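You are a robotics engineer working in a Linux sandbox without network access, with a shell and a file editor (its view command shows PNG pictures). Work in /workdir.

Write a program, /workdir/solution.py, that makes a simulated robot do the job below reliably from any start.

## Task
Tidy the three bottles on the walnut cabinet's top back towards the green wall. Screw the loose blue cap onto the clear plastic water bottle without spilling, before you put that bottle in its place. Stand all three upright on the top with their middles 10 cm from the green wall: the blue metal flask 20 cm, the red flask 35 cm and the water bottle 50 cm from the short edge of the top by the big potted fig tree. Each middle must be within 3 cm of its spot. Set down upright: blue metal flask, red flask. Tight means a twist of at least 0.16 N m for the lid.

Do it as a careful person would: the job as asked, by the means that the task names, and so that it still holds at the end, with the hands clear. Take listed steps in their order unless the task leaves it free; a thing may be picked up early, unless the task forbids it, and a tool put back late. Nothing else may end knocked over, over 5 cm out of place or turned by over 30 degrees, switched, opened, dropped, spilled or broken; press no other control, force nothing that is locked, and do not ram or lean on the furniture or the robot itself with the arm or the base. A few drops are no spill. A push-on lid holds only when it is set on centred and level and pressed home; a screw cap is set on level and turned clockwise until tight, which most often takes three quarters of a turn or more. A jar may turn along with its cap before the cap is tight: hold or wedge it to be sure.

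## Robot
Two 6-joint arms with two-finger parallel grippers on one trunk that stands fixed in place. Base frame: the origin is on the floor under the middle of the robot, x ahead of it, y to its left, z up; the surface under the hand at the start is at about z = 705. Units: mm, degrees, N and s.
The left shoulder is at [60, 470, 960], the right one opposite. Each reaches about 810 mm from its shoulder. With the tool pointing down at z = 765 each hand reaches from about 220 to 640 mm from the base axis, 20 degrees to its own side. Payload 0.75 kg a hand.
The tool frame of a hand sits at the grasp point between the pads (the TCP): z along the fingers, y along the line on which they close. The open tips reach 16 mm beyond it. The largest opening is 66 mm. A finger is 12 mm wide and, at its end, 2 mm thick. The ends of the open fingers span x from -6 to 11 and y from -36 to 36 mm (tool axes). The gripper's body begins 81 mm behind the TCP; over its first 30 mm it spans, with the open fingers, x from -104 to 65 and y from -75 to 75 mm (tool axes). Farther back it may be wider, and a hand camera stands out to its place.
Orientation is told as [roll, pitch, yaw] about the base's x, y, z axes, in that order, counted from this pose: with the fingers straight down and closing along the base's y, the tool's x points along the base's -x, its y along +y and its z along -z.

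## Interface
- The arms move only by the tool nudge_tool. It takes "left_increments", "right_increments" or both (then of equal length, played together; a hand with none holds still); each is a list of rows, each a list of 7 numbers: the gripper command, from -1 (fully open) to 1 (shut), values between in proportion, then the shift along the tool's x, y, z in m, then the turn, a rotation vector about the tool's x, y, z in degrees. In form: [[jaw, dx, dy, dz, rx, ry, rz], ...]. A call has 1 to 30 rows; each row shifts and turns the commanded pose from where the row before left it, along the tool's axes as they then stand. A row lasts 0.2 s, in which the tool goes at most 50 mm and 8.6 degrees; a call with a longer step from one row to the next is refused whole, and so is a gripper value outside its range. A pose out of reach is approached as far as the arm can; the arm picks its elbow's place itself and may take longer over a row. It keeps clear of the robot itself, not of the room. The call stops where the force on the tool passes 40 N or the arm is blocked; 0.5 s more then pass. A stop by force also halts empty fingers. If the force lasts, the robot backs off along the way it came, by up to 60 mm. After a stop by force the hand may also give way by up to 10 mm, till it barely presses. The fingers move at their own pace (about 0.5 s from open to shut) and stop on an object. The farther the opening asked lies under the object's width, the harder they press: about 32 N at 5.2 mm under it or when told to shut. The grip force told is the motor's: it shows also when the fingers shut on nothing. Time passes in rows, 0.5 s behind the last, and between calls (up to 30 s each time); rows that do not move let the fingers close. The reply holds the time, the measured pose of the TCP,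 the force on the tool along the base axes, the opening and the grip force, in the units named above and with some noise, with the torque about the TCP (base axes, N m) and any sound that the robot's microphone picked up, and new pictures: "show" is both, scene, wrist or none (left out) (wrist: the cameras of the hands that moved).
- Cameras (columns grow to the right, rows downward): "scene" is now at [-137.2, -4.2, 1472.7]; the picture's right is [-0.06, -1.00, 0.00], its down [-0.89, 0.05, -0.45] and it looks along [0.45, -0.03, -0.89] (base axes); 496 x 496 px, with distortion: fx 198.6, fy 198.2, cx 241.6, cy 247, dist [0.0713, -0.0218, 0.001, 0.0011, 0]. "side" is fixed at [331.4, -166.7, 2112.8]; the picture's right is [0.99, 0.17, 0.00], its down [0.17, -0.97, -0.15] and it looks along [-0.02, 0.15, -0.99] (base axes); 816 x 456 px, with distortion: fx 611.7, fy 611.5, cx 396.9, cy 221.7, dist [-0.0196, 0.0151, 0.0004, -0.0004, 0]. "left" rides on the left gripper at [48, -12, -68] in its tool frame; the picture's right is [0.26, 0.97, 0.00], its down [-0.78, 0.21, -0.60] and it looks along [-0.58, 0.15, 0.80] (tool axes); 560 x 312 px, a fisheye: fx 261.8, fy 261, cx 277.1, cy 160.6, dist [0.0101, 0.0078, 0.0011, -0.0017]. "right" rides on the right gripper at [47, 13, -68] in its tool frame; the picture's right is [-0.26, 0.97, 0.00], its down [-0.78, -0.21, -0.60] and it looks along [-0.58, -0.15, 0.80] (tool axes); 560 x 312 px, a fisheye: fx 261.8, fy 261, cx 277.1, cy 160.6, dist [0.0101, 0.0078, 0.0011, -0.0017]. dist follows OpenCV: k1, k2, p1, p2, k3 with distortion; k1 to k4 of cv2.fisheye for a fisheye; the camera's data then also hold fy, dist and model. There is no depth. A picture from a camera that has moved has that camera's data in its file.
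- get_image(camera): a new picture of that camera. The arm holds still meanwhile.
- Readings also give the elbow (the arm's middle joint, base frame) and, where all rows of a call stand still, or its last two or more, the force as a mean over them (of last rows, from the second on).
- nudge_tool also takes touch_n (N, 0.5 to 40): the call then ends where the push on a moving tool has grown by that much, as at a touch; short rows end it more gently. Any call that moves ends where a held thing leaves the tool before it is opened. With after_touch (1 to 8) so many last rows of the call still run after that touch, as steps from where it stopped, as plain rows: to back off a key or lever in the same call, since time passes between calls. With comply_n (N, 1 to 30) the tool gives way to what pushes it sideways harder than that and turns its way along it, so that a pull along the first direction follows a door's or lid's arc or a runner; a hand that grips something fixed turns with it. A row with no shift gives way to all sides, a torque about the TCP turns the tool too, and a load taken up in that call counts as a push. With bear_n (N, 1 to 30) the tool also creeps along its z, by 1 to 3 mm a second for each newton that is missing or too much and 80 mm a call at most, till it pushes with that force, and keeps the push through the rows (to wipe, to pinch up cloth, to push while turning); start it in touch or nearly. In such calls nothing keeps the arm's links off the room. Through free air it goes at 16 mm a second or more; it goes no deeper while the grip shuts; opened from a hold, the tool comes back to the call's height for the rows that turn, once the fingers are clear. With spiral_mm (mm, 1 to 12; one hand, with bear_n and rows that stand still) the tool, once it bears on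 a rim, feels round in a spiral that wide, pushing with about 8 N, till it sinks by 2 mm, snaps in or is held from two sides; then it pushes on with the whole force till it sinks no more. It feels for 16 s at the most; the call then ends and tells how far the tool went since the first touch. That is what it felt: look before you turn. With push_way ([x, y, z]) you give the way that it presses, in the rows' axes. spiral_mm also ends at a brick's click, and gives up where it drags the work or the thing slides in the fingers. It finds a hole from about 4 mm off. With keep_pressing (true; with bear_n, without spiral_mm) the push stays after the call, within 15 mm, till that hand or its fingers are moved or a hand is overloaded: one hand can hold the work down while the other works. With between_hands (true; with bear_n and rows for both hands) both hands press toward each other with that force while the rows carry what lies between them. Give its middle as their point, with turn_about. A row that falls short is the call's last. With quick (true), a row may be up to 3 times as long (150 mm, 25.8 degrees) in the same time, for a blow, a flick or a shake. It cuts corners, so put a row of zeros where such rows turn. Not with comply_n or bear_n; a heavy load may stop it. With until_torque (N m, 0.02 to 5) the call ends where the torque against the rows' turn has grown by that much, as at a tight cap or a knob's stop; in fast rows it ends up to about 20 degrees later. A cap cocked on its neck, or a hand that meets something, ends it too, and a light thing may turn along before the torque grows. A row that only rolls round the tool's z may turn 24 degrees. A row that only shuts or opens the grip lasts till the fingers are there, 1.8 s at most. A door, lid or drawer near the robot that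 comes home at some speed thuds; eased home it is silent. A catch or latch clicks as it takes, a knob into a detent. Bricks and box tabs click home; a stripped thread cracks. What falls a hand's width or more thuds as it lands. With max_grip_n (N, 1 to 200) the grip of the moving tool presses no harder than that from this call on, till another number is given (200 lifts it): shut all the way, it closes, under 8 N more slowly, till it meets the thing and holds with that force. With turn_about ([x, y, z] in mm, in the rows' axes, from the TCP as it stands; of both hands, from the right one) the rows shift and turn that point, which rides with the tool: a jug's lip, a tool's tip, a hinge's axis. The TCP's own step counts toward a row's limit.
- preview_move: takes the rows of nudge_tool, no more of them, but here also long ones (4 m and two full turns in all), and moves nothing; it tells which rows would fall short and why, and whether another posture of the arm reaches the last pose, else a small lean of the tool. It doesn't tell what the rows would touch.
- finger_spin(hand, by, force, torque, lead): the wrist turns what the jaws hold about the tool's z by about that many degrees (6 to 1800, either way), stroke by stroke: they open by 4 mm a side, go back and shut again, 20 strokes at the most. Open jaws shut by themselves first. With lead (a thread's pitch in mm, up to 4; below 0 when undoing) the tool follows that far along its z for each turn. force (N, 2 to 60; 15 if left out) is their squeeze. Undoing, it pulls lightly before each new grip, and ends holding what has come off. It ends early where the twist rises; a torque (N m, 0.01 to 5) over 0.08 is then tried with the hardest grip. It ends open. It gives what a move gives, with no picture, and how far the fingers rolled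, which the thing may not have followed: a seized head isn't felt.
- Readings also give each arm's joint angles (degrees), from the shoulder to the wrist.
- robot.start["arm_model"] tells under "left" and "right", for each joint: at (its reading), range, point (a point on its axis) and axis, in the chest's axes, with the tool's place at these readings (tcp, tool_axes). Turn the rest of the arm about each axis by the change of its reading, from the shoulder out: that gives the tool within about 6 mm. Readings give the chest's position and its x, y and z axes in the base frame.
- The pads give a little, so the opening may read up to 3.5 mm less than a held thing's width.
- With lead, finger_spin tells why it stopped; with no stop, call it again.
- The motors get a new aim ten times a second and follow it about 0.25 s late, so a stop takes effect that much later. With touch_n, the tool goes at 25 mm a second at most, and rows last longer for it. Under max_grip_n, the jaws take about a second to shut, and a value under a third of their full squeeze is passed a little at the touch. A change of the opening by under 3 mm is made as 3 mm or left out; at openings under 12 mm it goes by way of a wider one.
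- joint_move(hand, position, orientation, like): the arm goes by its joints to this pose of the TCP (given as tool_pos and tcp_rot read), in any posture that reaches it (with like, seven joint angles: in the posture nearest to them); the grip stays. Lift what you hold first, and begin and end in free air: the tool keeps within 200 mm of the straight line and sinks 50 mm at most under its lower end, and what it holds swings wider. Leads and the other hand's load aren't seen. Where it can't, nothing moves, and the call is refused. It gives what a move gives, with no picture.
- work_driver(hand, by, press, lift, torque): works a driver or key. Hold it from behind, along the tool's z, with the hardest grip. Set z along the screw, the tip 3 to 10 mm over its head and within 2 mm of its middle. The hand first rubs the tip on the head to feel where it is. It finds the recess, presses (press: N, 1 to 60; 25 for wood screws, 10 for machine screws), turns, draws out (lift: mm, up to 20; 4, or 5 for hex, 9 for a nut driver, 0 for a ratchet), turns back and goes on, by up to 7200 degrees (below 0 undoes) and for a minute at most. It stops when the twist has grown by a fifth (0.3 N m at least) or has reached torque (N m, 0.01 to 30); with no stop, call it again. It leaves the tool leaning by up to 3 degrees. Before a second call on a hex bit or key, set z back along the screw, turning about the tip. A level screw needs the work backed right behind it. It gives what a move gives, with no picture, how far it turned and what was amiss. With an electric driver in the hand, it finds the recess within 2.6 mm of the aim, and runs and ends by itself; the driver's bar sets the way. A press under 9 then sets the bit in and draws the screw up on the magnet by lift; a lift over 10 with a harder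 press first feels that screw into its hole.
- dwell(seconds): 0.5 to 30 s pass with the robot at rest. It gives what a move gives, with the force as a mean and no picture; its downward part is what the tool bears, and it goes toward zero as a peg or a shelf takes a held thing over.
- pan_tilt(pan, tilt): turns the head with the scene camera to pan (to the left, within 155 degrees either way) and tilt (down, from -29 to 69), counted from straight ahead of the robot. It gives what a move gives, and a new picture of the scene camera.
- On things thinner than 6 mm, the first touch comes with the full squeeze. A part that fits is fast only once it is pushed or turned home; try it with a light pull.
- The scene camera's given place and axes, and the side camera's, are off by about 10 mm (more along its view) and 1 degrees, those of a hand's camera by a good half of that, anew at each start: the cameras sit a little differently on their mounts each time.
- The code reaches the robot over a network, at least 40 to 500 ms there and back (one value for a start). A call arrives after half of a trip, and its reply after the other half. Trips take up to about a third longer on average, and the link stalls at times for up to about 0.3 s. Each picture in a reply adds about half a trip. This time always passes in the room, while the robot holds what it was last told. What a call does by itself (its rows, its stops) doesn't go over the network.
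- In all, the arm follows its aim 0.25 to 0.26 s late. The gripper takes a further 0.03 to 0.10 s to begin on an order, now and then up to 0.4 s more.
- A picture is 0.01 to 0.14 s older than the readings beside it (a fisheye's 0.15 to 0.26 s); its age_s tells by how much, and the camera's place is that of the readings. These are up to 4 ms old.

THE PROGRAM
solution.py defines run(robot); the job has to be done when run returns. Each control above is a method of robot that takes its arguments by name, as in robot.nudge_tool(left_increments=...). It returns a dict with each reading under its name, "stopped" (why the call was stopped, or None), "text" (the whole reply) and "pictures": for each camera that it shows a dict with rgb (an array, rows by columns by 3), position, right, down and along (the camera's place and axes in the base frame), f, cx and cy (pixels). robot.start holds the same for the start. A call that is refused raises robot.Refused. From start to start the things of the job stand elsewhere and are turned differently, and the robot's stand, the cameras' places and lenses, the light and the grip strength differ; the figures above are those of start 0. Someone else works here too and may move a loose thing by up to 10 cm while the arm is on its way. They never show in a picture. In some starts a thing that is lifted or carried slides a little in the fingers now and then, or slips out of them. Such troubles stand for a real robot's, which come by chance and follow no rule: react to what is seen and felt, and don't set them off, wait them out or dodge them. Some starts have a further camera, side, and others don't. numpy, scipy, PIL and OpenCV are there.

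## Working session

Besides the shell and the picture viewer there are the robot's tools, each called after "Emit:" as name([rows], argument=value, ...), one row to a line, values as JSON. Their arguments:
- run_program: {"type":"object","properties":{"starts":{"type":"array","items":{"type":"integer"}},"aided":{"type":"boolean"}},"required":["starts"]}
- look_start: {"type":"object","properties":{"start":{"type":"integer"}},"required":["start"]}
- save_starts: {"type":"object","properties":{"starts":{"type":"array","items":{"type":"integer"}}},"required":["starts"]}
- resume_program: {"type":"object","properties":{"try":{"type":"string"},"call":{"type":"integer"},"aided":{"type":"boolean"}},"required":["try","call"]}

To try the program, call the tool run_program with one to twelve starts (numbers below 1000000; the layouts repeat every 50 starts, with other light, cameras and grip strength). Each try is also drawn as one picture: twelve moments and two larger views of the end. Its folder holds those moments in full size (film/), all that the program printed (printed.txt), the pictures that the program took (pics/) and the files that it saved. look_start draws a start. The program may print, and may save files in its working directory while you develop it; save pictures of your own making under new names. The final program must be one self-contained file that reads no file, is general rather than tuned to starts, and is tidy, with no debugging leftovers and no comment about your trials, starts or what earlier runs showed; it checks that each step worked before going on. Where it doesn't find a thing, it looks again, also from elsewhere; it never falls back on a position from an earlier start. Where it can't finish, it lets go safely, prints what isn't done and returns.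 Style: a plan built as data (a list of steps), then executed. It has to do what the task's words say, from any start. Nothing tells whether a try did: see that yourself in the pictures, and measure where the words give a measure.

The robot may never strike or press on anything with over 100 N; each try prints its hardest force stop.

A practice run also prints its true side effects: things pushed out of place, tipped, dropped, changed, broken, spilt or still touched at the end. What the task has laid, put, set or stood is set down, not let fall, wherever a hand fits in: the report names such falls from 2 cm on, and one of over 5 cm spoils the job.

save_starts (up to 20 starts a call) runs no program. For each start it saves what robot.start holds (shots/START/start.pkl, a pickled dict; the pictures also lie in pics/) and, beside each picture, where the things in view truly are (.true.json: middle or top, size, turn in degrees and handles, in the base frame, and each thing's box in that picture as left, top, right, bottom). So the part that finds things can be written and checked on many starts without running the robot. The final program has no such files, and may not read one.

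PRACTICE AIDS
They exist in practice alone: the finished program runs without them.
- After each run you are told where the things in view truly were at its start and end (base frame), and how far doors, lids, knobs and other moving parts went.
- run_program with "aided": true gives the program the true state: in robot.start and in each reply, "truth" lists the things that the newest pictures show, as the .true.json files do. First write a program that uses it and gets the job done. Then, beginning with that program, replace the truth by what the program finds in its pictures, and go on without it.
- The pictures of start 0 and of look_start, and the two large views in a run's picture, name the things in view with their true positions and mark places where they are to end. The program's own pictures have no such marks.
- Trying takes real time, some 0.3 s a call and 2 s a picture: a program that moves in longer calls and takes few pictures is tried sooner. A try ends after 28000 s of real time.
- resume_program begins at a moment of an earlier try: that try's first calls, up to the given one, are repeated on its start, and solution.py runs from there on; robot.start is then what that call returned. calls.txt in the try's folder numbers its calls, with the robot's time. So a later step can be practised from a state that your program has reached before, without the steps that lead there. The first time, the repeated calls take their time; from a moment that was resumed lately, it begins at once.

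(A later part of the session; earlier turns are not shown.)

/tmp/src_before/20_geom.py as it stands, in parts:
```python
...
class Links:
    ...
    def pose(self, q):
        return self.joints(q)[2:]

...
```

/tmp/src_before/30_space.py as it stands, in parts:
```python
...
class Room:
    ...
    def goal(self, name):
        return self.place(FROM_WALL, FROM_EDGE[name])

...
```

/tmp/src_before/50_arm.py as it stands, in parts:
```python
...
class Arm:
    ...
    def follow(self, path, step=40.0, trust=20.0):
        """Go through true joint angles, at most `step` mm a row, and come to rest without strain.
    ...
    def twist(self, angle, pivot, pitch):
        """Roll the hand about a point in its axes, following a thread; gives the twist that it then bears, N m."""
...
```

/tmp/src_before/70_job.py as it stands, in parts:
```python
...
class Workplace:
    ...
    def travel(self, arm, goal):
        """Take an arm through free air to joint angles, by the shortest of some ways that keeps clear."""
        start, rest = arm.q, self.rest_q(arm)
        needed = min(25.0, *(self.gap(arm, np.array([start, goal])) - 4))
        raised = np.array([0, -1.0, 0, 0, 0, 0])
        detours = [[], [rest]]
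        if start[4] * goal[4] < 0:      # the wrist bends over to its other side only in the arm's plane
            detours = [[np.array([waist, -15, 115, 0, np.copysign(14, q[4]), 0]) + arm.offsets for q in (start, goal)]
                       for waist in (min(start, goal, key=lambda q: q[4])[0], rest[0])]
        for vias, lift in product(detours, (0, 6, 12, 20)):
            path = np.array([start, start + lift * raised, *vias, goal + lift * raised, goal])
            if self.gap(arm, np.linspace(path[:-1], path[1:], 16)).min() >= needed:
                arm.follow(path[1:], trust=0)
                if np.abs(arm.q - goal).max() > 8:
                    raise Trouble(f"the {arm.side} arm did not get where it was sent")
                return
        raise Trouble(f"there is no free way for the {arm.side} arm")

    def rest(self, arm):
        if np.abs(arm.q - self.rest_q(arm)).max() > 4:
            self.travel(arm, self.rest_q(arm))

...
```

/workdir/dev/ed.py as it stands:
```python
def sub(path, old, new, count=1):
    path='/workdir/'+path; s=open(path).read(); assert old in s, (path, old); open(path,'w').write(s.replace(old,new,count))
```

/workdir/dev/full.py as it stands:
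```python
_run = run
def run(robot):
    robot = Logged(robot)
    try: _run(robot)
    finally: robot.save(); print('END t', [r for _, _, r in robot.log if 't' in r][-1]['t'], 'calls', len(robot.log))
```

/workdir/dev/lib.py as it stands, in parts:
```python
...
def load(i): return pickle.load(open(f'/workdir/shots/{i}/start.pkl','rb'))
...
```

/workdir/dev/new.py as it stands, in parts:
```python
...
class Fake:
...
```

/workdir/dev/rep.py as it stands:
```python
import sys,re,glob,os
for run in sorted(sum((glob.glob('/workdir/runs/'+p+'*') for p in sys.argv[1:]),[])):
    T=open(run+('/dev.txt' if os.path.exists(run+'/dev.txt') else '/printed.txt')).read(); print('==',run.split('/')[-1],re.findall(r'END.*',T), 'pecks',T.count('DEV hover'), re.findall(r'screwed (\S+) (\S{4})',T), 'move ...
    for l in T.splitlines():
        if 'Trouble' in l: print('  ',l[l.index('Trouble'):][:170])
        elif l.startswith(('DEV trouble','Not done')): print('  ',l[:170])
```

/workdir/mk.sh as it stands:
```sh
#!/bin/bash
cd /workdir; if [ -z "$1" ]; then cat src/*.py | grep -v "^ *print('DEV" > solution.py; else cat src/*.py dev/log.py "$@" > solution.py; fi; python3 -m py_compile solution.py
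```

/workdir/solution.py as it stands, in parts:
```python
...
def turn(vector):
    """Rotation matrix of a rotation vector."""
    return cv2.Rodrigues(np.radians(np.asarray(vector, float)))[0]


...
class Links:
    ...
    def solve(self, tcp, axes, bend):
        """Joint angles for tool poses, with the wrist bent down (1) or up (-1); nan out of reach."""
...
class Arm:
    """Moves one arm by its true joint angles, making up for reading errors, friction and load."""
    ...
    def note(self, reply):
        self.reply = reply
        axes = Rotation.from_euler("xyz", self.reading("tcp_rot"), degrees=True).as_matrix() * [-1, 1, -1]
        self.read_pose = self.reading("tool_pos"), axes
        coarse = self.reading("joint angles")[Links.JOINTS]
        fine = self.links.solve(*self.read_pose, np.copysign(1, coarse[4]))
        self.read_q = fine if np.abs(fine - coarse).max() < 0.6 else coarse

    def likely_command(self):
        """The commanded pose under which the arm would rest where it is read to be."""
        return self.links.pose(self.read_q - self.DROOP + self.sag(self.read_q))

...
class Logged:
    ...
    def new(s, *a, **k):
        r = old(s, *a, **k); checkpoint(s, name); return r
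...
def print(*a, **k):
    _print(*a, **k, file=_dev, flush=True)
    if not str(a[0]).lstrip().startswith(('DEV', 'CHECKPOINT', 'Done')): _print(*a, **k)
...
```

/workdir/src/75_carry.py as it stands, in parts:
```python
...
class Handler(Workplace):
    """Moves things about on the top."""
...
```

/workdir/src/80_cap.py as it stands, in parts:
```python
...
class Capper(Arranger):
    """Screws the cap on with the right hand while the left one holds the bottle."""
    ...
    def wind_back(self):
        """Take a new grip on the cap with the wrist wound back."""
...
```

```bash
cd /workdir && grep -l joint_move dev/*.py runs/*/solution.py runs/*/calls.txt 2>/dev/null | head; grep -h -i "joint_move" runs/*/printed.txt runs/*/calls.txt | head -20 | cut -c1-300; cat > /tmp/cr.py <<'E'
exec(open('/workdir/dev/new.py').read())
np.set_printoptions(precision=1,suppress=True,linewidth=250)
for run in sorted(glob.glob('/workdir/runs/03[3-5]*'))+['/workdir/runs/039_start35']:
    L=pickle.load(open(run+'/log.pkl','rb')); a=Arm(Fake(L[0][2]),'left'); cmd=a.command; prev=a.read_q
    for n,(name,k,r) in enumerate(L[1:],1):
        if 'left_increments' not in k: continue
        Q=[]
        for row in k['left_increments']:
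            row=np.array(row[1:]); cmd=cmd[0]+cmd[1]@row[:3]*1000,cmd[1]@turn(row[3:])
            q=[a.links.solve(*cmd,b) for b in (1,-1)]; Q.append(min(q,key=lambda q:abs(q[3])))
        a.note(r); bad='out of reach' in r['text']
        if prev[4]*a.read_q[4]<0 or bad:
            Q=np.array(Q); i=np.abs(Q[:,4]).argmin(); print(run[-8:],n,'BAD' if bad else '   ','row',i+1,'q5',Q[max(i-2,0):i+3,4],'q4',Q[max(i-2,0):i+3,3],'q1',Q[i,0].round(1),'end err',(a.read_q-Q[-1]) if not bad else '')
        if bad: cmd=a.likely_command()
        if r['stopped']: cmd=a.read_pose
        prev=a.read_q
E
python3 /tmp/cr.py
```

```text
dev/e1.py
dev/e5.py
runs/003_start0/solution.py
runs/007_start4/solution.py
runs/027_start1/solution.py
runs/003_start0/calls.txt
runs/007_start4/calls.txt
runs/027_start1/calls.txt
19 18.1 s joint_move
17 30.4 s joint_move
19 32.2 s joint_move
21 34.1 s joint_move
23 35.9 s joint_move
25 37.8 s joint_move
27 39.7 s joint_move
6 15.2 s joint_move
11 24.1 s joint_move
16 33.1 s joint_move
21 42.1 s joint_move
26 50.5 s joint_move
_start15 106     row 13 q5 [ 11.6   4.2  -3.2 -10.6 -16.9] q4 [-0.4  0.2  0.2  0.2 -3.6] q1 54.4 end err [ 0.   1.3  0.7 -0.4  0.3  0.3]
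_start15 183     row 9 q5 [-16.4  -9.9  -2.5   4.9  12.2] q4 [-1.9  0.8  0.3  0.3  0.3] q1 55.4 end err [-0.4 -0.2  0.   0.1  0.2 -0.4]
_start23 128     row 15 q5 [ 11.5   4.2  -3.  -10.2 -14.7] q4 [-0.1  0.  -0.  -0.   0.3] q1 66.7 end err [-0.   0.7  1.   0.2  0.3 -0. ]
_start23 208     row 12 q5 [-7.4 -3.6  0.1  7.5 14.8] q4 [-0.5 -0.2 -0.3 -0.3  0.1] q1 66.4 end err [ 0.4 -0.1  0.4 -0.2 -0.2  0.1]
_start25 130     row 13 q5 [ 16.6   9.7   2.5  -4.7 -11.9] q4 [ 0.1 -0.1  0.  -0.  -0. ] q1 58.8 end err [ 0.3  0.9  0.8 -0.3  0.   0.4]
_start25 204     row 10 q5 [-14.7  -8.9  -1.4   6.1  13.6] q4 [-0.1  0.1  0.1  0.1  0.1] q1 57.9 end err [-1.1 -0.2  0.4 -0.   0.3 -1. ]
_start26 118     row 14 q5 [ 14.8   7.7   0.4  -6.9 -14.2] q4 [-0.  -0.2 -0.   0.   0. ] q1 65.8 end err [ 0.   1.1  0.8  0.5 -0.  -0.6]
_start26 197     row 12 q5 [-13.9  -6.9   0.3   7.6  14.7] q4 [-0.1 -0.3  0.3  0.3  0.9] q1 65.6 end err [ 0.  -0.3  0.6  0.  -0.3 -0.4]
_start27 142     row 14 q5 [ 13.4   6.1  -1.2  -8.6 -14.7] q4 [-0.5 -0.2 -0.2 -0.2  0.1] q1 62.9 end err [ 0.   0.9  0.4  0.6  0.2 -0.2]
_start27 220     row 11 q5 [-14.4  -8.6  -1.2   6.2  13.6] q4 [-1.  -1.  -0.8 -0.8 -0.8] q1 62.6 end err [ 0.5 -0.5  0.1  0.1  0.3  0.6]
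_start28 84     row 13 q5 [ 10.9   3.6  -3.6 -10.8 -15.5] q4 [-0.1  0.  -0.  -0.  -3.7] q1 52.8 end err [ 0.2  0.9  1.2 -0.1  0.1 -0.2]
_start28 160     row 11 q5 [-15.1  -9.9  -2.6   4.7  12. ] q4 [-2.5  0.2  0.   0.   0. ] q1 53.7 end err [-0.  -0.4  0.3 -0.1 -0.1 -0.1]
_start29 127     row 14 q5 [ 16.1   9.5   2.3  -4.9 -12.1] q4 [ 0.1 -0.1  0.  -0.  -0. ] q1 68.3 end err [ 0.   1.5  0.6 -0.   0.   0.3]
_start29 205     row 12 q5 [-12.2  -5.    2.2   9.5  16.2] q4 [-0.3  0.   0.   0.   0.5] q1 68.3 end err [-0.5 -0.3  0.5 -0.  -0.2 -0.7]
_start30 138     row 14 q5 [ 13.3   6.   -1.4  -8.7 -14.7] q4 [-0.1  0.  -0.  -0.   1.4] q1 65.7 end err [ 0.   0.6  0.7  0.2  0.4 -0.4]
_start30 210     row 11 q5 [-14.6  -8.9  -1.5   5.9  13.3] q4 [ 1.4 -0.1 -0.2 -0.2 -0.2] q1 66.0 end err [-1.1  0.1  0.1  0.2 -0.  -1.1]
_start31 104     row 14 q5 [ 16.5  10.    2.7  -4.5 -11.8] q4 [ 0.1 -0.1  0.  -0.  -0. ] q1 66.0 end err [-0.   0.9  0.6  0.8  0.4 -0.8]
_start31 186     row 12 q5 [-12.3  -5.1   2.2   9.4  16.1] q4 [-0.1 -0.2 -0.2 -0.2  0.1] q1 66.2 end err [ 0.2 -0.4  0.6 -0.2 -0.4  0.3]
_start32 137     row 15 q5 [ 12.5   5.   -2.4  -9.8 -15. ] q4 [-0.2 -0.   0.   0.   3.4] q1 69.0 end err [-0.2  1.2  0.8  0.   0.2 -0.1]
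_start32 222     row 12 q5 [-14.8  -9.8  -2.5   4.9  12.2] q4 [3.4 0.  0.4 0.4 0.4] q1 68.9 end err [-0.1 -0.6  0.2 -0.  -0.  -0.2]
_start33 154     row 12 q5 [ 14.6   7.2  -0.3  -7.7 -15.1] q4 [-0.9 -1.1 -0.  -0.  -1.9] q1 48.3 end err [-0.1  1.   0.4 -0.4  0.1  0.1]
_start33 238     row 11 q5 [-13.7  -6.2   1.2   8.6  16. ] q4 [0.8 0.3 0.3 0.3 1.1] q1 49.3 end err [ 0.1 -0.   0.4  0.2 -0.1 -0.2]
_start34 140     row 14 q5 [ 12.1   4.8  -2.5  -9.9 -15.7] q4 [-0.1  0.1  0.1  0.1  1.9] q1 64.6 end err [-0.4  1.3  0.2 -0.6  0.5  0.3]
_start34 143     row 10 q5 [-14.7  -8.8  -1.5   5.8  13.1] q4 [ 1.3 -0.1  0.1  0.1  0.1] q1 64.3 end err [ 0.6 -0.4  0.7 -0.2  0.1  0.6]
_start34 148     row 14 q5 [ 11.9   4.6  -2.7 -10.  -15.7] q4 [-0.1  0.1  0.1  0.1  2. ] q1 64.6 end err [-0.   1.2  0.3  0.3  0.4 -0.2]
_start34 225     row 10 q5 [-15.1  -9.1  -1.8   5.5  12.8] q4 [ 0.7 -0.6 -0.1 -0.1 -0.1] q1 64.3 end err [ 0.5  0.5 -0.7 -0.3  0.6  0.5]
start119 94     row 14 q5 [ 13.7   6.5  -0.7  -7.9 -14.6] q4 [-0.4 -0.4 -0.1 -0.1 -0.4] q1 63.6 end err [-0.4  1.1  1.  -1.2  0.   1.2]
start119 179     row 11 q5 [-13.8  -7.2   0.    7.2  14.4] q4 [ 0.   0.1 -0.3 -0.3  0.1] q1 63.5 end err [-0.4 -0.5  0.2  0.1  0.3 -0.3]
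start204 97     row 13 q5 [ 16.7   9.9   2.7  -4.5 -11.7] q4 [ 0.2 -0.2 -0.1 -0.1 -0.1] q1 56.9 end err [ 0.1  1.1  0.6 -0.2  0.1 -0.2]
start204 174     row 10 q5 [-11.4  -4.3   2.9  10.1  16.9] q4 [0.5 0.3 0.3 0.3 0.9] q1 56.8 end err [ 0.1 -0.2 -0.1 -0.2  0.2  0.2]
_start35 78     row 14 q5 [ 16.8  10.3   3.1  -4.1 -11.3] q4 [ 0.2 -0.1  0.   0.   0. ] q1 65.8 end err [ 0.1  1.4 -0.   0.8  0.6 -0.6]
_start35 156 BAD row 10 q5 [-14.9 -10.6  -3.4   3.8  10.9] q4 [ 0.2 -0.  -0.2 -0.2 -0.2] q1 66.2 end err 
_start35 157     row 1 q5 [ -1.8  -9.4 -12.1] q4 [ 9.2  3.6 -0. ] q1 67.1 end err [-0.6 -0.5  0.5 -0.6  0.4 -0.2]
_start35 586     row 13 q5 [ 15.6   8.3   0.9  -6.6 -14. ] q4 [0.9 0.6 0.3 0.3 0.3] q1 58.4 end err [-0.2  0.3  1.8 -0.3 -0.1  0.2]
_start35 835     row 12 q5 [-13.5  -6.1   1.4   8.9  16.1] q4 [ 0.2 -0.1 -0.1 -0.1 -0.2] q1 58.8 end err [-0.  -0.7  0.3 -0.5  0.1  0.2]
_start36 114     row 14 q5 [ 15.1   8.    0.5  -7.  -14.3] q4 [-0.  -0.1  0.  -0.   0.3] q1 65.7 end err [-0.1  0.9  1.2 -0.1  0.3  0.2]
_start36 198     row 11 q5 [-14.   -6.9   0.6   8.   15.1] q4 [ 0.  -0.3 -0.2 -0.2  0. ] q1 65.5 end err [-0.1 -0.7  0.7 -0.2  0.  -0.2]
start360 128     row 13 q5 [ 17.9  10.8   3.5  -3.8 -11.2] q4 [0.2 0.  0.  0.  0. ] q1 60.8 end err [ 0.1  1.3  0.2  0.3  0.3 -0.4]
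start360 204     row 10 q5 [-15.2 -10.7  -3.4   4.   11.3] q4 [-2.2 -0.  -0.2 -0.2 -0.2] q1 60.8 end err [ 0.1 -0.9  0.7  0.1  0.   0.1]
_start37 135     row 13 q5 [ 16.9   9.9   2.6  -4.7 -12. ] q4 [0.4 0.2 0.  0.  0. ] q1 60.3 end err [ 0.1  0.3  0.9  0.5  0.5 -0.2]
_start37 223     row 10 q5 [-11.5  -4.2   3.   10.3  17.3] q4 [-0.2  0.1  0.1  0.1  0.1] q1 60.2 end err [ 0.1 -0.3  0.3 -0.1 -0.   0.1]
_start38 125 BAD row 15 q5 [ 11.9   4.6  -2.7 -10.1 -15.7] q4 [-0.1  0.  -0.  -0.   4.1] q1 68.8 end err 
_start38 131     row 15 q5 [ 11.6   4.3  -3.  -10.3 -15.8] q4 [-0.1 -0.   0.   0.   4.3] q1 68.8 end err [-0.3  1.4 -0.3  0.6  0.3 -0.6]
_start38 210     row 13 q5 [-10.4  -6.7  -3.    4.3  11.6] q4 [-1.5 -1.3 -0.8 -0.8 -0.8] q1 68.6 end err [ 0.1 -0.1  0.3  0.6 -0.6  0.2]
_start39 131     row 14 q5 [ 11.3   4.1  -3.1 -10.3 -16.1] q4 [-0.   0.1  0.1  0.1 -0.6] q1 59.8 end err [ 0.1  1.   0.2 -0.3  0.5  0.1]
_start39 208     row 9 q5 [-15.3  -9.3  -2.1   5.1  12.3] q4 [-0.1  0.3 -0.2 -0.2 -0.2] q1 60.1 end err [-0.3  0.2  0.1  0.2  0.2 -0.3]
start414 81     row 14 q5 [ 13.7   6.2  -1.2  -8.7 -14.9] q4 [-0.1  0.  -0.  -0.   1.7] q1 68.7 end err [ 0.2  1.1  0.7  0.1  0.1 -0.1]
start414 160     row 12 q5 [-9.  -5.2 -1.5  5.9 13.4] q4 [-0.9 -0.7 -0.3 -0.3 -0.3] q1 69.1 end err [ 0.1 -0.4  0.9  0.1 -0.1  0. ]
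start572 124     row 15 q5 [ 12.9   5.7  -1.5  -8.8 -14.5] q4 [-0.2 -0.   0.   0.   1.5] q1 70.1 end err [ 0.1  1.4  0.6  1.1  0.1 -0.9]
start572 203     row 13 q5 [-9.5 -5.7  1.7  9.2 16.1] q4 [-0.5 -0.5 -0.5 -0.5 -0.2] q1 70.2 end err [ 0.8 -0.5  0.3 -0.4 -0.   0.9]
_start35 78     row 14 q5 [ 16.8  10.3   3.1  -4.1 -11.3] q4 [ 0.2 -0.1  0.   0.   0. ] q1 65.8 end err [ 0.1  1.4 -0.   0.8  0.6 -0.6]
_start35 141     row 11 q5 [-11.1  -3.9   3.3  10.5  17. ] q4 [-0.  -0.2 -0.2 -0.2 -0.1] q1 66.1 end err [-0.7 -0.9  0.5 -0.   0.3 -0.5]
_start35 146 BAD row 14 q5 [ 16.7  10.3   3.   -4.2 -11.4] q4 [ 0.3 -0.  -0.2 -0.2 -0.2] q1 65.8 end err 
```

```bash
cd /workdir && grep -n -B14 -A14 "joint_move" runs/027_start1/solution.py | cut -c1-160 | head -90; grep -n -i -E "trouble|refus|joint" runs/027_start1/printed.txt | head -20 | cut -c1-250; grep -c joint_move runs/027_start1/calls.txt
```

```text
1614-        r = old(s, *a, **k); checkpoint(s, name); return r
1615-    setattr(cls, name, new)
1616-_wrap(Workplace, 'survey')
1617-_wrap(Capper, 'take_hold'); _wrap(Capper, 'fetch_cap'); _wrap(Capper, 'seat_cap'); _wrap(Capper, 'screw_cap')
1618-def resume(job, first):
1619-    for number, (title, action, *arguments) in list(enumerate(PLAN))[first:]:
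1620-        if not job.carry_out(action, arguments): print('Not done', title); return
1621-        print('Done', title)
1622-def run(robot):
1623-    w = Job(robot); a = w.left
1624-    def tell(tag): print(tag, a.read_q, 'cmd', a.links.solve(*a.command, np.sign(a.read_q[4])), a.reply['t'], a.reply['stopped'], extra(a.reply))
1625-    def jm(q):
1626-        tcp, axes = a.links.pose(q)
1627-        rpy = Rotation.from_matrix(axes * [-1, 1, -1]).as_euler('xyz', degrees=True)
1628:        a.note(robot.joint_move(hand=a.side, position=tcp.tolist(), orientation=rpy.tolist(), like=np.insert(q, 2, 0).tolist()))
1629-        a.command = tcp, axes
1630-    def probe():
1631-        q = a.q.copy()
1632-        for d in (1, -1):
1633-            a.follow(q + d * 4, trust=0); print('   err', np.round(a.q - q - d * 4, 2).tolist())
1634-    a.follow(w.rest_q(a), trust=0)
1635-    up, down = np.array([60, -15, 115, 0, 14, 0.]), np.array([60, -15, 115, 0, -14, 0.])
1636-    a.follow(up, trust=0); tell('up'); probe(); a.follow(up, trust=0)
1637-    for k in range(2):
1638-        jm(down); tell('jm down'); a.send([np.zeros(6)] * 2); tell('still'); probe(); a.follow(down, trust=0)
1639-        jm(up); tell('jm up'); a.send([np.zeros(6)] * 2); tell('still'); probe(); a.follow(up, trust=0)
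1640-    jm(a.read_q); tell('jm same'); probe()
1641-    a.follow(up + [0, 0, 0, 0, 60, 0], trust=0); tell('before reach')
1642-    a.send([np.r_[0, 0, 0, 0, 8, 0]] * 25); tell('out of reach'); a.command = a.read_pose; a.follow(up + [0, 0, 0, 0, 60, 0], trust=0); tell('back')
24:out of reach [ 60.1  20.7  85.5  -0.3 125.2  -0.1] cmd [  60.    46.8  135.3 -180.   168.4 -180. ] 60.9 None ['left hand out of reach, approached as far as the arm can: row 8 (row 8: joint 5 at its end (1 is at the shoulder); short by 1.0 mm and 7
5
```

```bash
cd /workdir && cut -c1-260 runs/027_start1/printed.txt
```

```text
up [ 59.9 -15.3 115.2   0.   14.1  -0. ] cmd [ 60.  -15.3 115.   -0.   14.   -0. ] 7.1 None []
   err [0.15, -0.37, 0.1, -1.94, 0.4, 1.72]
   err [0.01, -0.7, 0.2, -1.2, 0.38, 1.06]
jm down [ 59.9 -15.  115.1  -0.7 -13.1   0.8] cmd [ 60. -15. 115.  -0. -14.  -0.] 15.2 None []
still [ 59.9 -15.  115.1  -1.  -13.1   0.9] cmd [ 60. -15. 115.  -0. -14.  -0.] 16.4 None []
   err [0.2, 0.7, 0.5, 2.9, 0.2, -2.9]
   err [0.22, 0.29, 0.43, -0.05, 0.48, -0.01]
jm up [ 60.  -14.5 115.4  -0.5  13.7   0.7] cmd [ 60. -15. 115.   0.  14.   0.] 24.1 None []
still [ 60.  -14.5 115.3  -1.1  14.3   0.9] cmd [ 60. -15. 115.   0.  14.   0.] 25.3 None []
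   err [0.17, 0.38, 0.65, -0.31, 0.12, 0.4]
   err [-0.28, 0.04, 0.69, 2.21, 0.26, -2.24]
jm down [ 60.  -14.8 115.8   0.6 -13.6  -0.9] cmd [ 60. -15. 115.  -0. -14.  -0.] 33.1 None []
still [ 60.  -14.8 115.8   0.8 -13.6  -0.9] cmd [ 60. -15. 115.  -0. -14.  -0.] 34.3 None []
   err [0.21, 0.27, 0.88, 1.64, 0.12, -1.58]
   err [-0.01, 0.46, 0.64, 0.67, -0.14, -0.62]
jm up [ 59.9 -14.6 115.6   0.3  13.7  -0.1] cmd [ 60. -15. 115.   0.  14.   0.] 42.1 None []
still [ 59.9 -14.6 115.5  -0.4  14.1   0.4] cmd [ 60. -15. 115.   0.  14.   0.] 43.3 None []
   err [-0.2, 0.69, 0.32, 0.51, 0.2, -0.54]
   err [-0.33, 0.45, 0.32, 2.34, 0.38, -2.48]
jm same [ 59.9 -14.6 115.5  -0.3  14.4   0.5] cmd [ 59.9 -14.6 115.5  -0.4  14.4   0.5] 50.5 None []
   err [0.32, 0.53, 0.48, -1.48, 0.34, 1.8]
   err [0.09, 0.23, 0.71, -0.64, 0.01, 0.55]
before reach [ 60.1 -14.4 115.4  -0.1  74.1   0.1] cmd [ 60.  -15.3 115.    0.   74.   -0. ] 58.5 None []
out of reach [ 60.1  20.7  85.5  -0.3 125.2  -0.1] cmd [  60.    46.8  135.3 -180.   168.4 -180. ] 60.9 None ['left hand out of reach, approached as far as the arm can: row 8 (row 8: joint 5 at its end (1 is at the shoulder); short by 1.0 mm and 7.0 degrees)']
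back [ 59.5 -14.6 114.6   0.3  74.1  -0.2] cmd [ 60.  -15.3 115.    0.   74.   -0.1] 63.9 None []
```

```bash
cd /workdir && python3 - <<'E'
exec(open('dev/ed.py').read())
p='src/70_job.py'
sub(p,'''        detours = [[], [rest]]
        if start[4] * goal[4] < 0:      # the wrist bends over to its other side only in the arm's plane
            detours = [[np.array([waist, -15, 115, 0, np.copysign(14, q[4]), 0]) + arm.offsets for q in (start, goal)]
                       for waist in (min(start, goal, key=lambda q: q[4])[0], rest[0])]
''','''        detours, pauses = [[], [rest]], []
        if start[4] * goal[4] < 0:
            # The wrist bends over to its other side only in the arm's plane, with no aim on the straight pose.
            detours = [[np.array([waist, -15, 115, 0, bend * np.sign(start[4]), 0]) + arm.offsets for bend in (13, -16)]
                       for waist in (min(start, goal, key=lambda q: q[4])[0], rest[0])]
            pauses = [2, 3]
''')
sub(p,'''                arm.follow(path[1:], trust=0)
''','''                for leg in np.split(path[1:], pauses):
                    arm.follow(leg, trust=0)
''')
E
cat > dev/force.py <<'E'
_screw = Capper.screw_cap
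def screw_cap(self):
    for _ in range(8): self.right.twist(15, self.right.hold.foot, 4)
    self.wind_back(); _screw(self)
Capper.screw_cap = screw_cap
_shows = Handler.flask_shows; _fakes = [35 / 3, 72 / 3]
def flask_shows(self, arm, foot, above):
    r = _shows(self, arm, foot, above)
    if _fakes and abs(above - _fakes[0]) < .01: _fakes.pop(0); return 1.
    return r
Handler.flask_shows = flask_shows
E
./mk.sh dev/force.py dev/full.py; awk 'length>120 && !/DEV/' src/*.py
```

```text
(no output)
```

Emit:
run_program(starts=[35,88])

```text
start 35: the program ran to its end; ended at 663 s after 345 calls; force stops 0; side effects: none; picture: runs/040_start35/film.png
truly, at the start (base frame, mm): vacuum flask middle [414.0, 176.0, 806.0], turned -141.0 degrees; narrow walnut top top [460.0, 18.0, 705.0], turned -90.0 degrees; vacuum flask middle [371.0, 62.0, 806.0], turned -39.0 degrees; water bottle middle [332.0, -133.0, 811.0], turned 42.0 degrees; flask cap middle [371.0, 62.0, 906.0], turned -39.0 degrees; flask cap middle [414.0, 176.0, 906.0], turned -141.0 degrees; lid middle [319.0, -230.0, 711.0], turned -90.0 degrees
truly, at the end (base frame, mm): vacuum flask middle [561.0, 145.0, 806.0], turned -126.0 degrees; narrow walnut top top [460.0, 18.0, 705.0], turned -90.0 degrees; vacuum flask middle [551.0, 2.0, 806.0], turned -47.0 degrees; water bottle middle [547.0, -154.0, 811.0], turned 21.0 degrees
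END t 662.3 calls 346

start 88: the program ran to its end; ended at 691 s after 430 calls; force stops 0; side effects: none; picture: runs/040_start88/film.png
truly, at the start (base frame, mm): vacuum flask middle [289.0, 226.0, 806.0], turned -121.0 degrees; narrow walnut top top [410.0, 68.0, 705.0], turned -90.0 degrees; vacuum flask middle [323.0, 75.0, 806.0], turned 62.0 degrees; water bottle middle [390.0, -109.0, 811.0], turned 176.0 degrees; flask cap middle [323.0, 75.0, 906.0], turned 62.0 degrees; flask cap middle [289.0, 226.0, 906.0], turned -121.0 degrees; lid middle [300.0, -116.0, 711.0], turned -90.0 degrees
truly, at the end (base frame, mm): vacuum flask middle [509.0, 195.0, 806.0], turned -88.0 degrees; narrow walnut top top [410.0, 68.0, 705.0], turned -90.0 degrees; vacuum flask middle [508.0, 48.0, 806.0], turned 122.0 degrees; water bottle middle [500.0, -96.0, 811.0], turned 171.0 degrees; flask cap middle [509.0, 195.0, 906.0], turned -88.0 degrees; dark cloth middle [404.0, -503.0, 721.0], its own corners [[383.0, -483.0, 706.0], [333.0, -540.0, 721.0], [461.0, -610.0, 706.0], [463.0, -463.0, 706.0]], 37% lying open
END t 691.1 calls 431
```

```bash
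cd /workdir; python3 dev/rep.py 040; grep -h -E "DEV (cap|pull|CLING|screwed)|DEV twist|peck" runs/040_*/dev.txt | cut -c1-200; grep -h -o -E "DEV mark #[0-9]+ -?[0-9.]+" runs/040_*/dev.txt | awk '{printf "%s ", $4}'
```

```text
== 040_start35 ['END t 662.3 calls 346'] pecks 1 [('165.0', '0.49')] moves 4
== 040_start88 ['END t 691.1 calls 431'] pecks 1 [('155.0', '0.39')] moves 6
DEV cap [-0.1  2.5 19.7] [-0.2 -0.9 18.1] 55 58; DEV measure neck ring [0.88] 75 80; DEV far #117 [-0.2 -0.9 18.1] [ 335.2 -130.2  703.1]
DEV   peck [  0.4   0.8 208.3] [3.3 5.4 0.2]
DEV   peck [  1.5   1.3 205.2] [ 9.6 12.5  8.7]
DEV twist q6 -135.7 lag 0.35 Mz 0.07 Fz 4.3 [ 336.4 -129.2  908.1]
DEV twist q6 -120.7 lag 0.35 Mz -0.05 Fz 5.2 [ 336.4 -129.3  908. ]
DEV twist q6 -105.8 lag 0.49 Mz -0.01 Fz 4.9 [ 336.6 -129.4  907.8]
DEV twist q6 -90.6 lag 0.27 Mz 0.04 Fz 3.7 [ 336.8 -129.5  907.8]
DEV twist q6 -76.0 lag 0.67 Mz 0.03 Fz 4.6 [ 336.8 -129.7  907.6]
DEV twist q6 -60.7 lag 0.35 Mz 0.06 Fz 3.0 [ 336.8 -129.9  907.6]
DEV twist q6 -46.0 lag 0.60 Mz 0.09 Fz 2.7 [ 336.7 -130.   907.4]
DEV twist q6 -30.5 lag 0.21 Mz 0.05 Fz 5.9 [ 336.6 -130.4  907.1]
DEV pull [-1.3 -1.   5.5] 0.056642050744585504 [ -3.9  -4.7 -10.7] [-1.6 -0.6  1. ]
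DEV twist q6 -150.0 lag 0.02 Mz -0.01 Fz 1.4 [ 337.5 -129.9  908.1]
DEV twist q6 -135.2 lag 0.47 Mz 0.07 Fz 0.5 [ 336.2 -130.   907.1]
DEV twist q6 -120.5 lag 0.68 Mz 0.11 Fz -0.5 [ 336.5 -130.1  907. ]
DEV twist q6 -115.5 lag 0.69 Mz 0.11 Fz -0.3 [ 336.3 -129.9  907. ]
DEV twist q6 -110.3 lag 0.50 Mz 0.09 Fz -0.2 [ 336.4 -129.9  906.9]
DEV twist q6 -95.1 lag 0.38 Mz 0.10 Fz 1.0 [ 336.5 -130.1  906.7]
DEV twist q6 -80.3 lag 0.67 Mz 0.11 Fz 0.7 [ 336.6 -130.3  906.5]
DEV twist q6 -75.1 lag 0.40 Mz 0.09 Fz 0.0 [ 336.7 -130.4  906.5]
DEV twist q6 -60.1 lag 0.38 Mz 0.11 Fz 2.9 [ 336.8 -130.9  906.5]
DEV twist q6 -45.2 lag 0.53 Mz 0.07 Fz 1.0 [ 336.7 -131.2  906.3]
DEV twist q6 -29.9 lag 0.22 Mz 0.13 Fz 0.9 [ 336.7 -131.4  906.2]
DEV twist q6 -15.7 lag 1.07 Mz 0.28 Fz 0.0 [ 336.7 -131.4  906.1]
DEV twist q6 -10.8 lag 1.15 Mz 0.31 Fz -1.0 [ 336.6 -131.5  906. ]
DEV twist q6 -6.1 lag 1.42 Mz 0.31 Fz -0.7 [ 336.5 -131.6  906. ]
DEV twist q6 -1.0 lag 1.40 Mz 0.36 Fz 0.3 [ 336.5 -131.7  905.9]
DEV twist q6 3.8 lag 1.66 Mz 0.34 Fz 0.4 [ 336.4 -131.5  905.9]
DEV twist q6 8.6 lag 1.83 Mz 0.42 Fz 3.4 [ 336.3 -131.3  905.6]
DEV twist q6 13.1 lag 2.39 Mz 0.57 Fz 0.7 [ 336.2 -131.2  905.7]
DEV screwed 165.0 0.49937091063352035 45
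DEV mark #221 -0.2; DEV CLING
DEV mark #225 0.0; DEV mark #227 -0.1; DEV CLING
DEV cap [-0.4  1.3 19.2] [-0.2 -0.6 18.1] 61 64; DEV measure neck ring [0.8] 73 78; DEV far #121 [-0.2 -0.6 18.1] [ 390.6 -109.8  702.9]
DEV   peck [ -0.9  -0.6 209.7] [-2.2 -2.9 -0.5]
DEV   peck [ -0.4   0.4 207.5] [-6.7 -5.3 -1. ]
DEV twist q6 -135.2 lag 0.35 Mz 0.10 Fz 4.2 [ 389.8 -109.3  910.4]
DEV twist q6 -120.2 lag 0.46 Mz 0.10 Fz 3.1 [ 389.9 -109.1  910.2]
DEV twist q6 -105.2 lag 0.46 Mz 0.07 Fz -0.3 [ 390.1 -109.   910. ]
DEV twist q6 -89.9 lag 0.17 Mz 0.02 Fz -1.2 [ 390.4 -109.1  909.9]
DEV twist q6 -74.9 lag 0.18 Mz 0.07 Fz 2.2 [ 390.6 -109.1  909.7]
DEV twist q6 -59.9 lag 0.19 Mz 0.10 Fz 8.5 [ 391.  -109.1  909.5]
DEV twist q6 -45.2 lag 0.49 Mz 0.07 Fz 5.7 [ 391.  -109.2  909.3]
DEV twist q6 -30.0 lag 0.29 Mz 0.05 Fz 5.0 [ 391.1 -109.5  909.1]
DEV pull [-0.8 -1.4  6.4] 0.054142542923841575 [ 4.4  4.6 -3.8] [-2.5  2.9  2.4]
DEV twist q6 -150.3 lag -0.07 Mz -0.06 Fz 0.1 [ 389.7 -109.5  908.1]
DEV twist q6 -135.9 lag 0.52 Mz 0.06 Fz -0.2 [ 390.8 -109.9  906.5]
DEV twist q6 -120.5 lag 0.23 Mz 0.07 Fz -1.3 [ 390.8 -110.   906.4]
DEV twist q6 -105.7 lag 0.44 Mz 0.06 Fz -0.7 [ 390.9 -110.   906.3]
DEV twist q6 -90.9 lag 0.65 Mz 0.07 Fz 0.4 [ 391.  -109.3  905.9]
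DEV twist q6 -75.6 lag 0.36 Mz 0.05 Fz 0.2 [ 391.  -109.5  905.8]
DEV twist q6 -60.7 lag 0.56 Mz 0.12 Fz 0.7 [ 391.1 -109.6  905.6]
DEV twist q6 -55.5 lag 0.36 Mz 0.01 Fz 0.3 [ 391.1 -109.7  905.5]
DEV twist q6 -40.3 lag 0.16 Mz 0.03 Fz 0.4 [ 391.2 -109.6  905.4]
DEV twist q6 -25.4 lag 0.25 Mz 0.06 Fz 0.0 [ 391.  -109.8  905.3]
DEV twist q6 -11.4 lag 1.35 Mz 0.31 Fz -0.3 [ 391.2 -109.9  905.1]
DEV twist q6 -6.6 lag 1.55 Mz 0.37 Fz 0.3 [ 391.1 -109.9  905. ]
DEV twist q6 -1.6 lag 1.54 Mz 0.39 Fz -0.2 [ 391.1 -110.   905. ]
DEV twist q6 3.0 lag 1.94 Mz 0.44 Fz -0.3 [ 391.  -109.9  905. ]
DEV screwed 155.0 0.39476206002620196 30
DEV mark #227 -0.4; DEV CLING
DEV mark #231 -0.7; DEV mark #233 -0.1; DEV CLING
1.0 0.8 1.0 1.0 1.0 1.0 1.0 1.0 -0.2 0.0 -0.1 -0.0 -0.1 0.4 0.6 0.5 0.6 0.5 0.4 0.5 0.4 0.5 0.3 -0.7 -0.4 0.8 0.8 0.7 0.6 0.8 0.9 0.9 0.8 0.9 0.9 0.8 -0.4 -0.7 -0.1 -0.5 -0.1 0.7 0.6 0.9 0.8 0.9 1.0 0.7 0.7 0.9 -0.7 -0.2 0.9 0.9 0.9 -0.2 -0.2 0.7 0.8 0.9 -0.4 -0.1 
```

```bash
cd /workdir && grep -E "DEV survey|DEV plan|Done|DEV sight|DEV   set|station|DEV grip" runs/040_start88/dev.txt | sed -e 's/.*DEV sight/DEV sight/' -e 's/.*DEV   set/DEV   set/' | cut -c1-190 | tail -60
```

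```text
DEV plan water bottle right pitch 90 headings 47 41 gap 108 via [ 381.7 -160.8] to [ 360.2 -207.1]
DEV plan cap right pitch 75 headings 56 96 gap 12 via [ 299.7 -191.8] to [ 299.9 -266.8]
DEV plan water bottle right pitch 90 headings 47 42 gap 86 via [ 406. -129.] to [ 420.6 -147.4]
DEV station [ 420.6 -147.4] -36 ['cap', 'water bottle'] 1.23
DEV sight #54 cap [ 300.6 -114.8  703. ]
DEV sight #57 cap [ 300.5 -115.4  704.1]
DEV grip 30.8 [-0.2  0.7  0.6]
DEV   set 1.0 [0.4 0.1 0.1] [-2.7 -2.2 -1.7]
DEV   set -1.0 [ 1.3 -0.5 -0.6] [ 1.8  2.6 -3.8]
DEV   set -3.0 [ 2.2  1.2 -1. ] [ 4.9  2.  -0.4]
DEV   set -5.0 [ 1.8  1.7 -1.3] [-0.4 -1.4  3.2]
DEV survey {'blue flask': ([289.0, 225.0], 1.35), 'red flask': ([324.0, 75.0], 1.24), 'water bottle': ([391.0, -109.0], 2.84), 'cap': ([299.0, -266.0], 1.66)}
DEV station [ 391.4 -110.5] -40 [] -0.56
DEV sight #106 cap [ 300.8 -263.9  702.1]
DEV sight #113 cap [ 300.9 -264.1  702.9]
DEV grip 30.4 [ 0.6 -1.2  0.2]
Done: screw the cap onto the water bottle.
DEV survey {'blue flask': ([288.0, 225.0], 1.23), 'red flask': ([324.0, 75.0], 1.24), 'water bottle': ([391.0, -109.0], 2.75)}
DEV plan blue flask left pitch 58 headings -47 -31 gap 41 via [399.4 214. ] to [502.6 202.1]
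DEV sight #184 blue flask [289.9 229.  706.7]
DEV sight #188 blue flask [290.  229.1 706.7]
DEV grip 61.6 [ 0.1 -0.2  1.2]
DEV   set -2.0 [ 2.8 -0.6  0.7] [-5.8  3.6 -5.1]
DEV   set -7.0 [ 5.4 -2.2  0.3] [ 0.2 -1.4 -1.5]
DEV mark #237 -0.5; DEV mark #239 -0.1; DEV survey {'blue flask': ([513.0, 193.0], 1.62), 'red flask': ([324.0, 75.0], 1.28), 'water bottle': ([391.0, -109.0], 2.76)}
Done: stand the blue flask on its spot.
DEV survey {'blue flask': ([513.0, 196.0], 1.54), 'red flask': ([324.0, 75.0], 1.27), 'water bottle': ([390.0, -109.0], 2.69)}
DEV plan red flask left pitch 58 headings -56 -19 gap 34 via [416.2  63.2] to [501.7  52.1]
DEV sight #253 red flask [323.6  77.6 707.4]
DEV sight #259 red flask [323.7  77.9 707.4]
DEV grip 62.3 [-0.2 -0.1  0.1]
DEV   set -2.0 [ 1.7 -2.8  1. ] [ 4.3 -4.  -1.5]
DEV   set -7.0 [ 1.8 -5.2  1.2] [ 10.  -10.7   1.3]
DEV mark #293 -0.7; DEV mark #295 -0.2; DEV survey {'blue flask': ([513.0, 195.0], 1.51), 'red flask': ([511.0, 38.0], 1.63), 'water bottle': ([391.0, -109.0], 3.91)}
DEV plan red flask left pitch 58 headings -44 -19 gap 34 via [506.3  44.9] to [501.7  52.1]
DEV sight #306 red flask [508.3  41.1 707.1]
DEV sight #312 red flask [508.   41.7 707.4]
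DEV grip 61.9 [-0.3  0.8  0.5]
DEV   set -2.0 [ 1.9 -0.2  0.2] [-6.4  6.8 -5.3]
DEV   set -7.0 [ 2.3 -1.   0.6] [-7.5  8.  -4.3]
DEV mark #337 -0.2; DEV mark #339 -0.2; DEV survey {'blue flask': ([513.0, 192.0], 1.66), 'red flask': ([512.0, 44.0], 1.43), 'water bottle': ([390.0, -109.0], 3.84)}
Done: stand the red flask on its spot.
DEV survey {'blue flask': ([512.0, 195.0], 1.69), 'red flask': ([512.0, 44.0], 1.45), 'water bottle': ([391.0, -109.0], 3.92)}
DEV plan water bottle right pitch 62 headings 47 40 gap 46 via [ 450.2 -103.4] to [500.9 -97.9]
DEV sight #353 water bottle [ 393.2 -107.7  703.1]
DEV sight #360 water bottle [ 392.4 -108.5  703.5]
DEV grip 30.1 [-0.2  0.5 -0.1]
DEV   set -2.0 [ 2.7  1.1 -0.1] [ 3.6  2.7 -4.5]
DEV   set -7.0 [4.  2.7 0.3] [ 2.9  3.3 -1.5]
DEV survey {'blue flask': ([513.0, 196.0], 1.64), 'red flask': ([512.0, 45.0], 1.56), 'water bottle': ([502.0, -97.0], 3.32)}
Done: stand the water bottle on its spot.
DEV survey {'blue flask': ([513.0, 195.0], 1.67), 'red flask': ([512.0, 44.0], 1.5), 'water bottle': ([502.0, -97.0], 3.3)}
DEV plan blue flask left pitch 58 headings -48 -31 gap 34 via [507.9 196.8] to [502.6 202.1]
DEV sight #392 blue flask [511.9 198.5 706.6]
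DEV sight #399 blue flask [512.5 198.7 706.5]
DEV grip 61.2 [ 0.6 -0.9  0.8]
DEV   set -2.0 [ 1.8 -1.1  0.2] [-2.5 -0.5 -4.9]
DEV   set -7.0 [ 3.5 -1.6  0.3] [-1.9  0.2 -3.1]
DEV mark #424 -0.4; DEV mark #426 -0.1; DEV survey {'blue flask': ([512.0, 195.0], 1.75), 'red flask': ([513.0, 43.0], 1.38), 'water bottle': ([502.0, -99.0], 3.22)}
Done: check the whole row.
```

View /workdir/runs/040_start88/film.png

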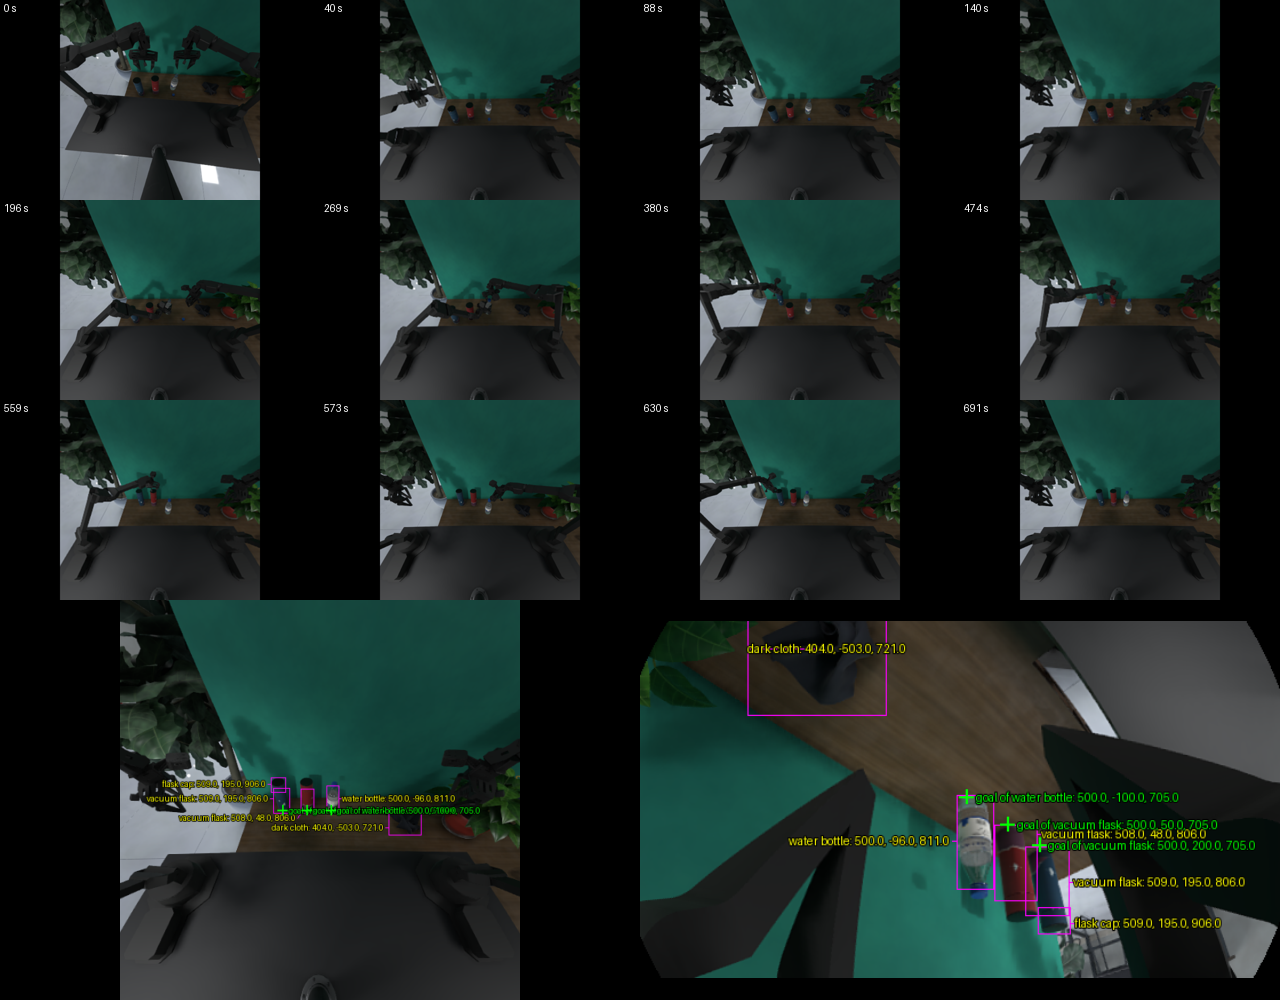

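```bash
cd /workdir && cat > /tmp/bias.py <<'E'
import re,glob,os,numpy as np,ast
np.set_printoptions(precision=1,suppress=True,linewidth=250)
def arr(s): return np.array(s.split(),float)
R={}
for run in sorted(glob.glob('/workdir/runs/03[235]*')+glob.glob('/workdir/runs/04*')):
    if not os.path.exists(run+'/dev.txt') or '035_start35' in run: continue
    T=open(run+'/dev.txt').read()
    for blk in T.split('CHECKPOINT'):
        if 'DEV lifted' not in blk or 'Trouble' in blk or 'DEV survey' not in blk: continue
        name=re.findall(r'DEV sight #\d+ (.*?) \[',blk)[-1]
        P=[p for p in re.findall(r'DEV plan (.*?) (left|right) pitch (\d+) headings (\S+) (\S+) .*? to \[(.*?)\]',blk) if p[0]==name]
        if not P: continue
        s=ast.literal_eval(re.findall(r'DEV survey (\{.*\})',blk)[-1]); xy=np.array(s[name][0])
        p=min(P,key=lambda p:np.linalg.norm(arr(p[5])-xy)); h=np.radians(float(p[4])); e=xy-arr(p[5]); f=np.array([np.cos(h),np.sin(h)])
        sets=re.findall(r'DEV   set \S+ \[(.*?)\]',blk); d=arr(sets[-1])[:2]
        R.setdefault((name[-5:],p[1],p[2] if 'flask' not in name else ''),[]).append([e@f,e@[-f[1],f[0]],np.linalg.norm(e),d@f])
for k,v in R.items(): v=np.array(v); print(k,len(v),'mean',v.mean(0),'sd',v.std(0),'max',v[:,2].max().round(1),'>15:',(v[:,2]>15).sum())
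E
python3 /tmp/bias.py
```

```text
('cap', 'right', '62') 7 mean [-3.1 -0.5  4.1  0.9] sd [2.2 2.3 1.8 1.2] max 7.3 >15: 0
('flask', 'left', '') 54 mean [ 6.6 -0.4  8.2  3.5] sd [4.9 4.2 4.4 1.1] max 19.1 >15: 3
('flask', 'right', '') 14 mean [ 2.4 -2.2  7.1  3.1] sd [5.8 4.3 3.4 1.1] max 16.8 >15: 1
('ottle', 'right', '62') 27 mean [0.3 0.  3.8 4. ] sd [3.8 2.2 2.3 0.8] max 9.0 >15: 0
('cap', 'right', '90') 2 mean [ 1.4 -1.5  2.8  0.8] sd [1.3 1.3 0.1 0.2] max 2.8 >15: 0
('cap', 'right', '75') 6 mean [ 0.9 -0.7  2.8  1.1] sd [1.4 2.3 1.  0.9] max 4.6 >15: 0
('ottle', 'right', '75') 6 mean [ 1.6 -0.1  3.9  3.3] sd [2.8 2.3 1.  0.8] max 5.0 >15: 0
('ottle', 'right', '90') 9 mean [ 0.  -0.5  4.2  3.1] sd [4.1 2.2 2.1 0.7] max 7.6 >15: 0
```

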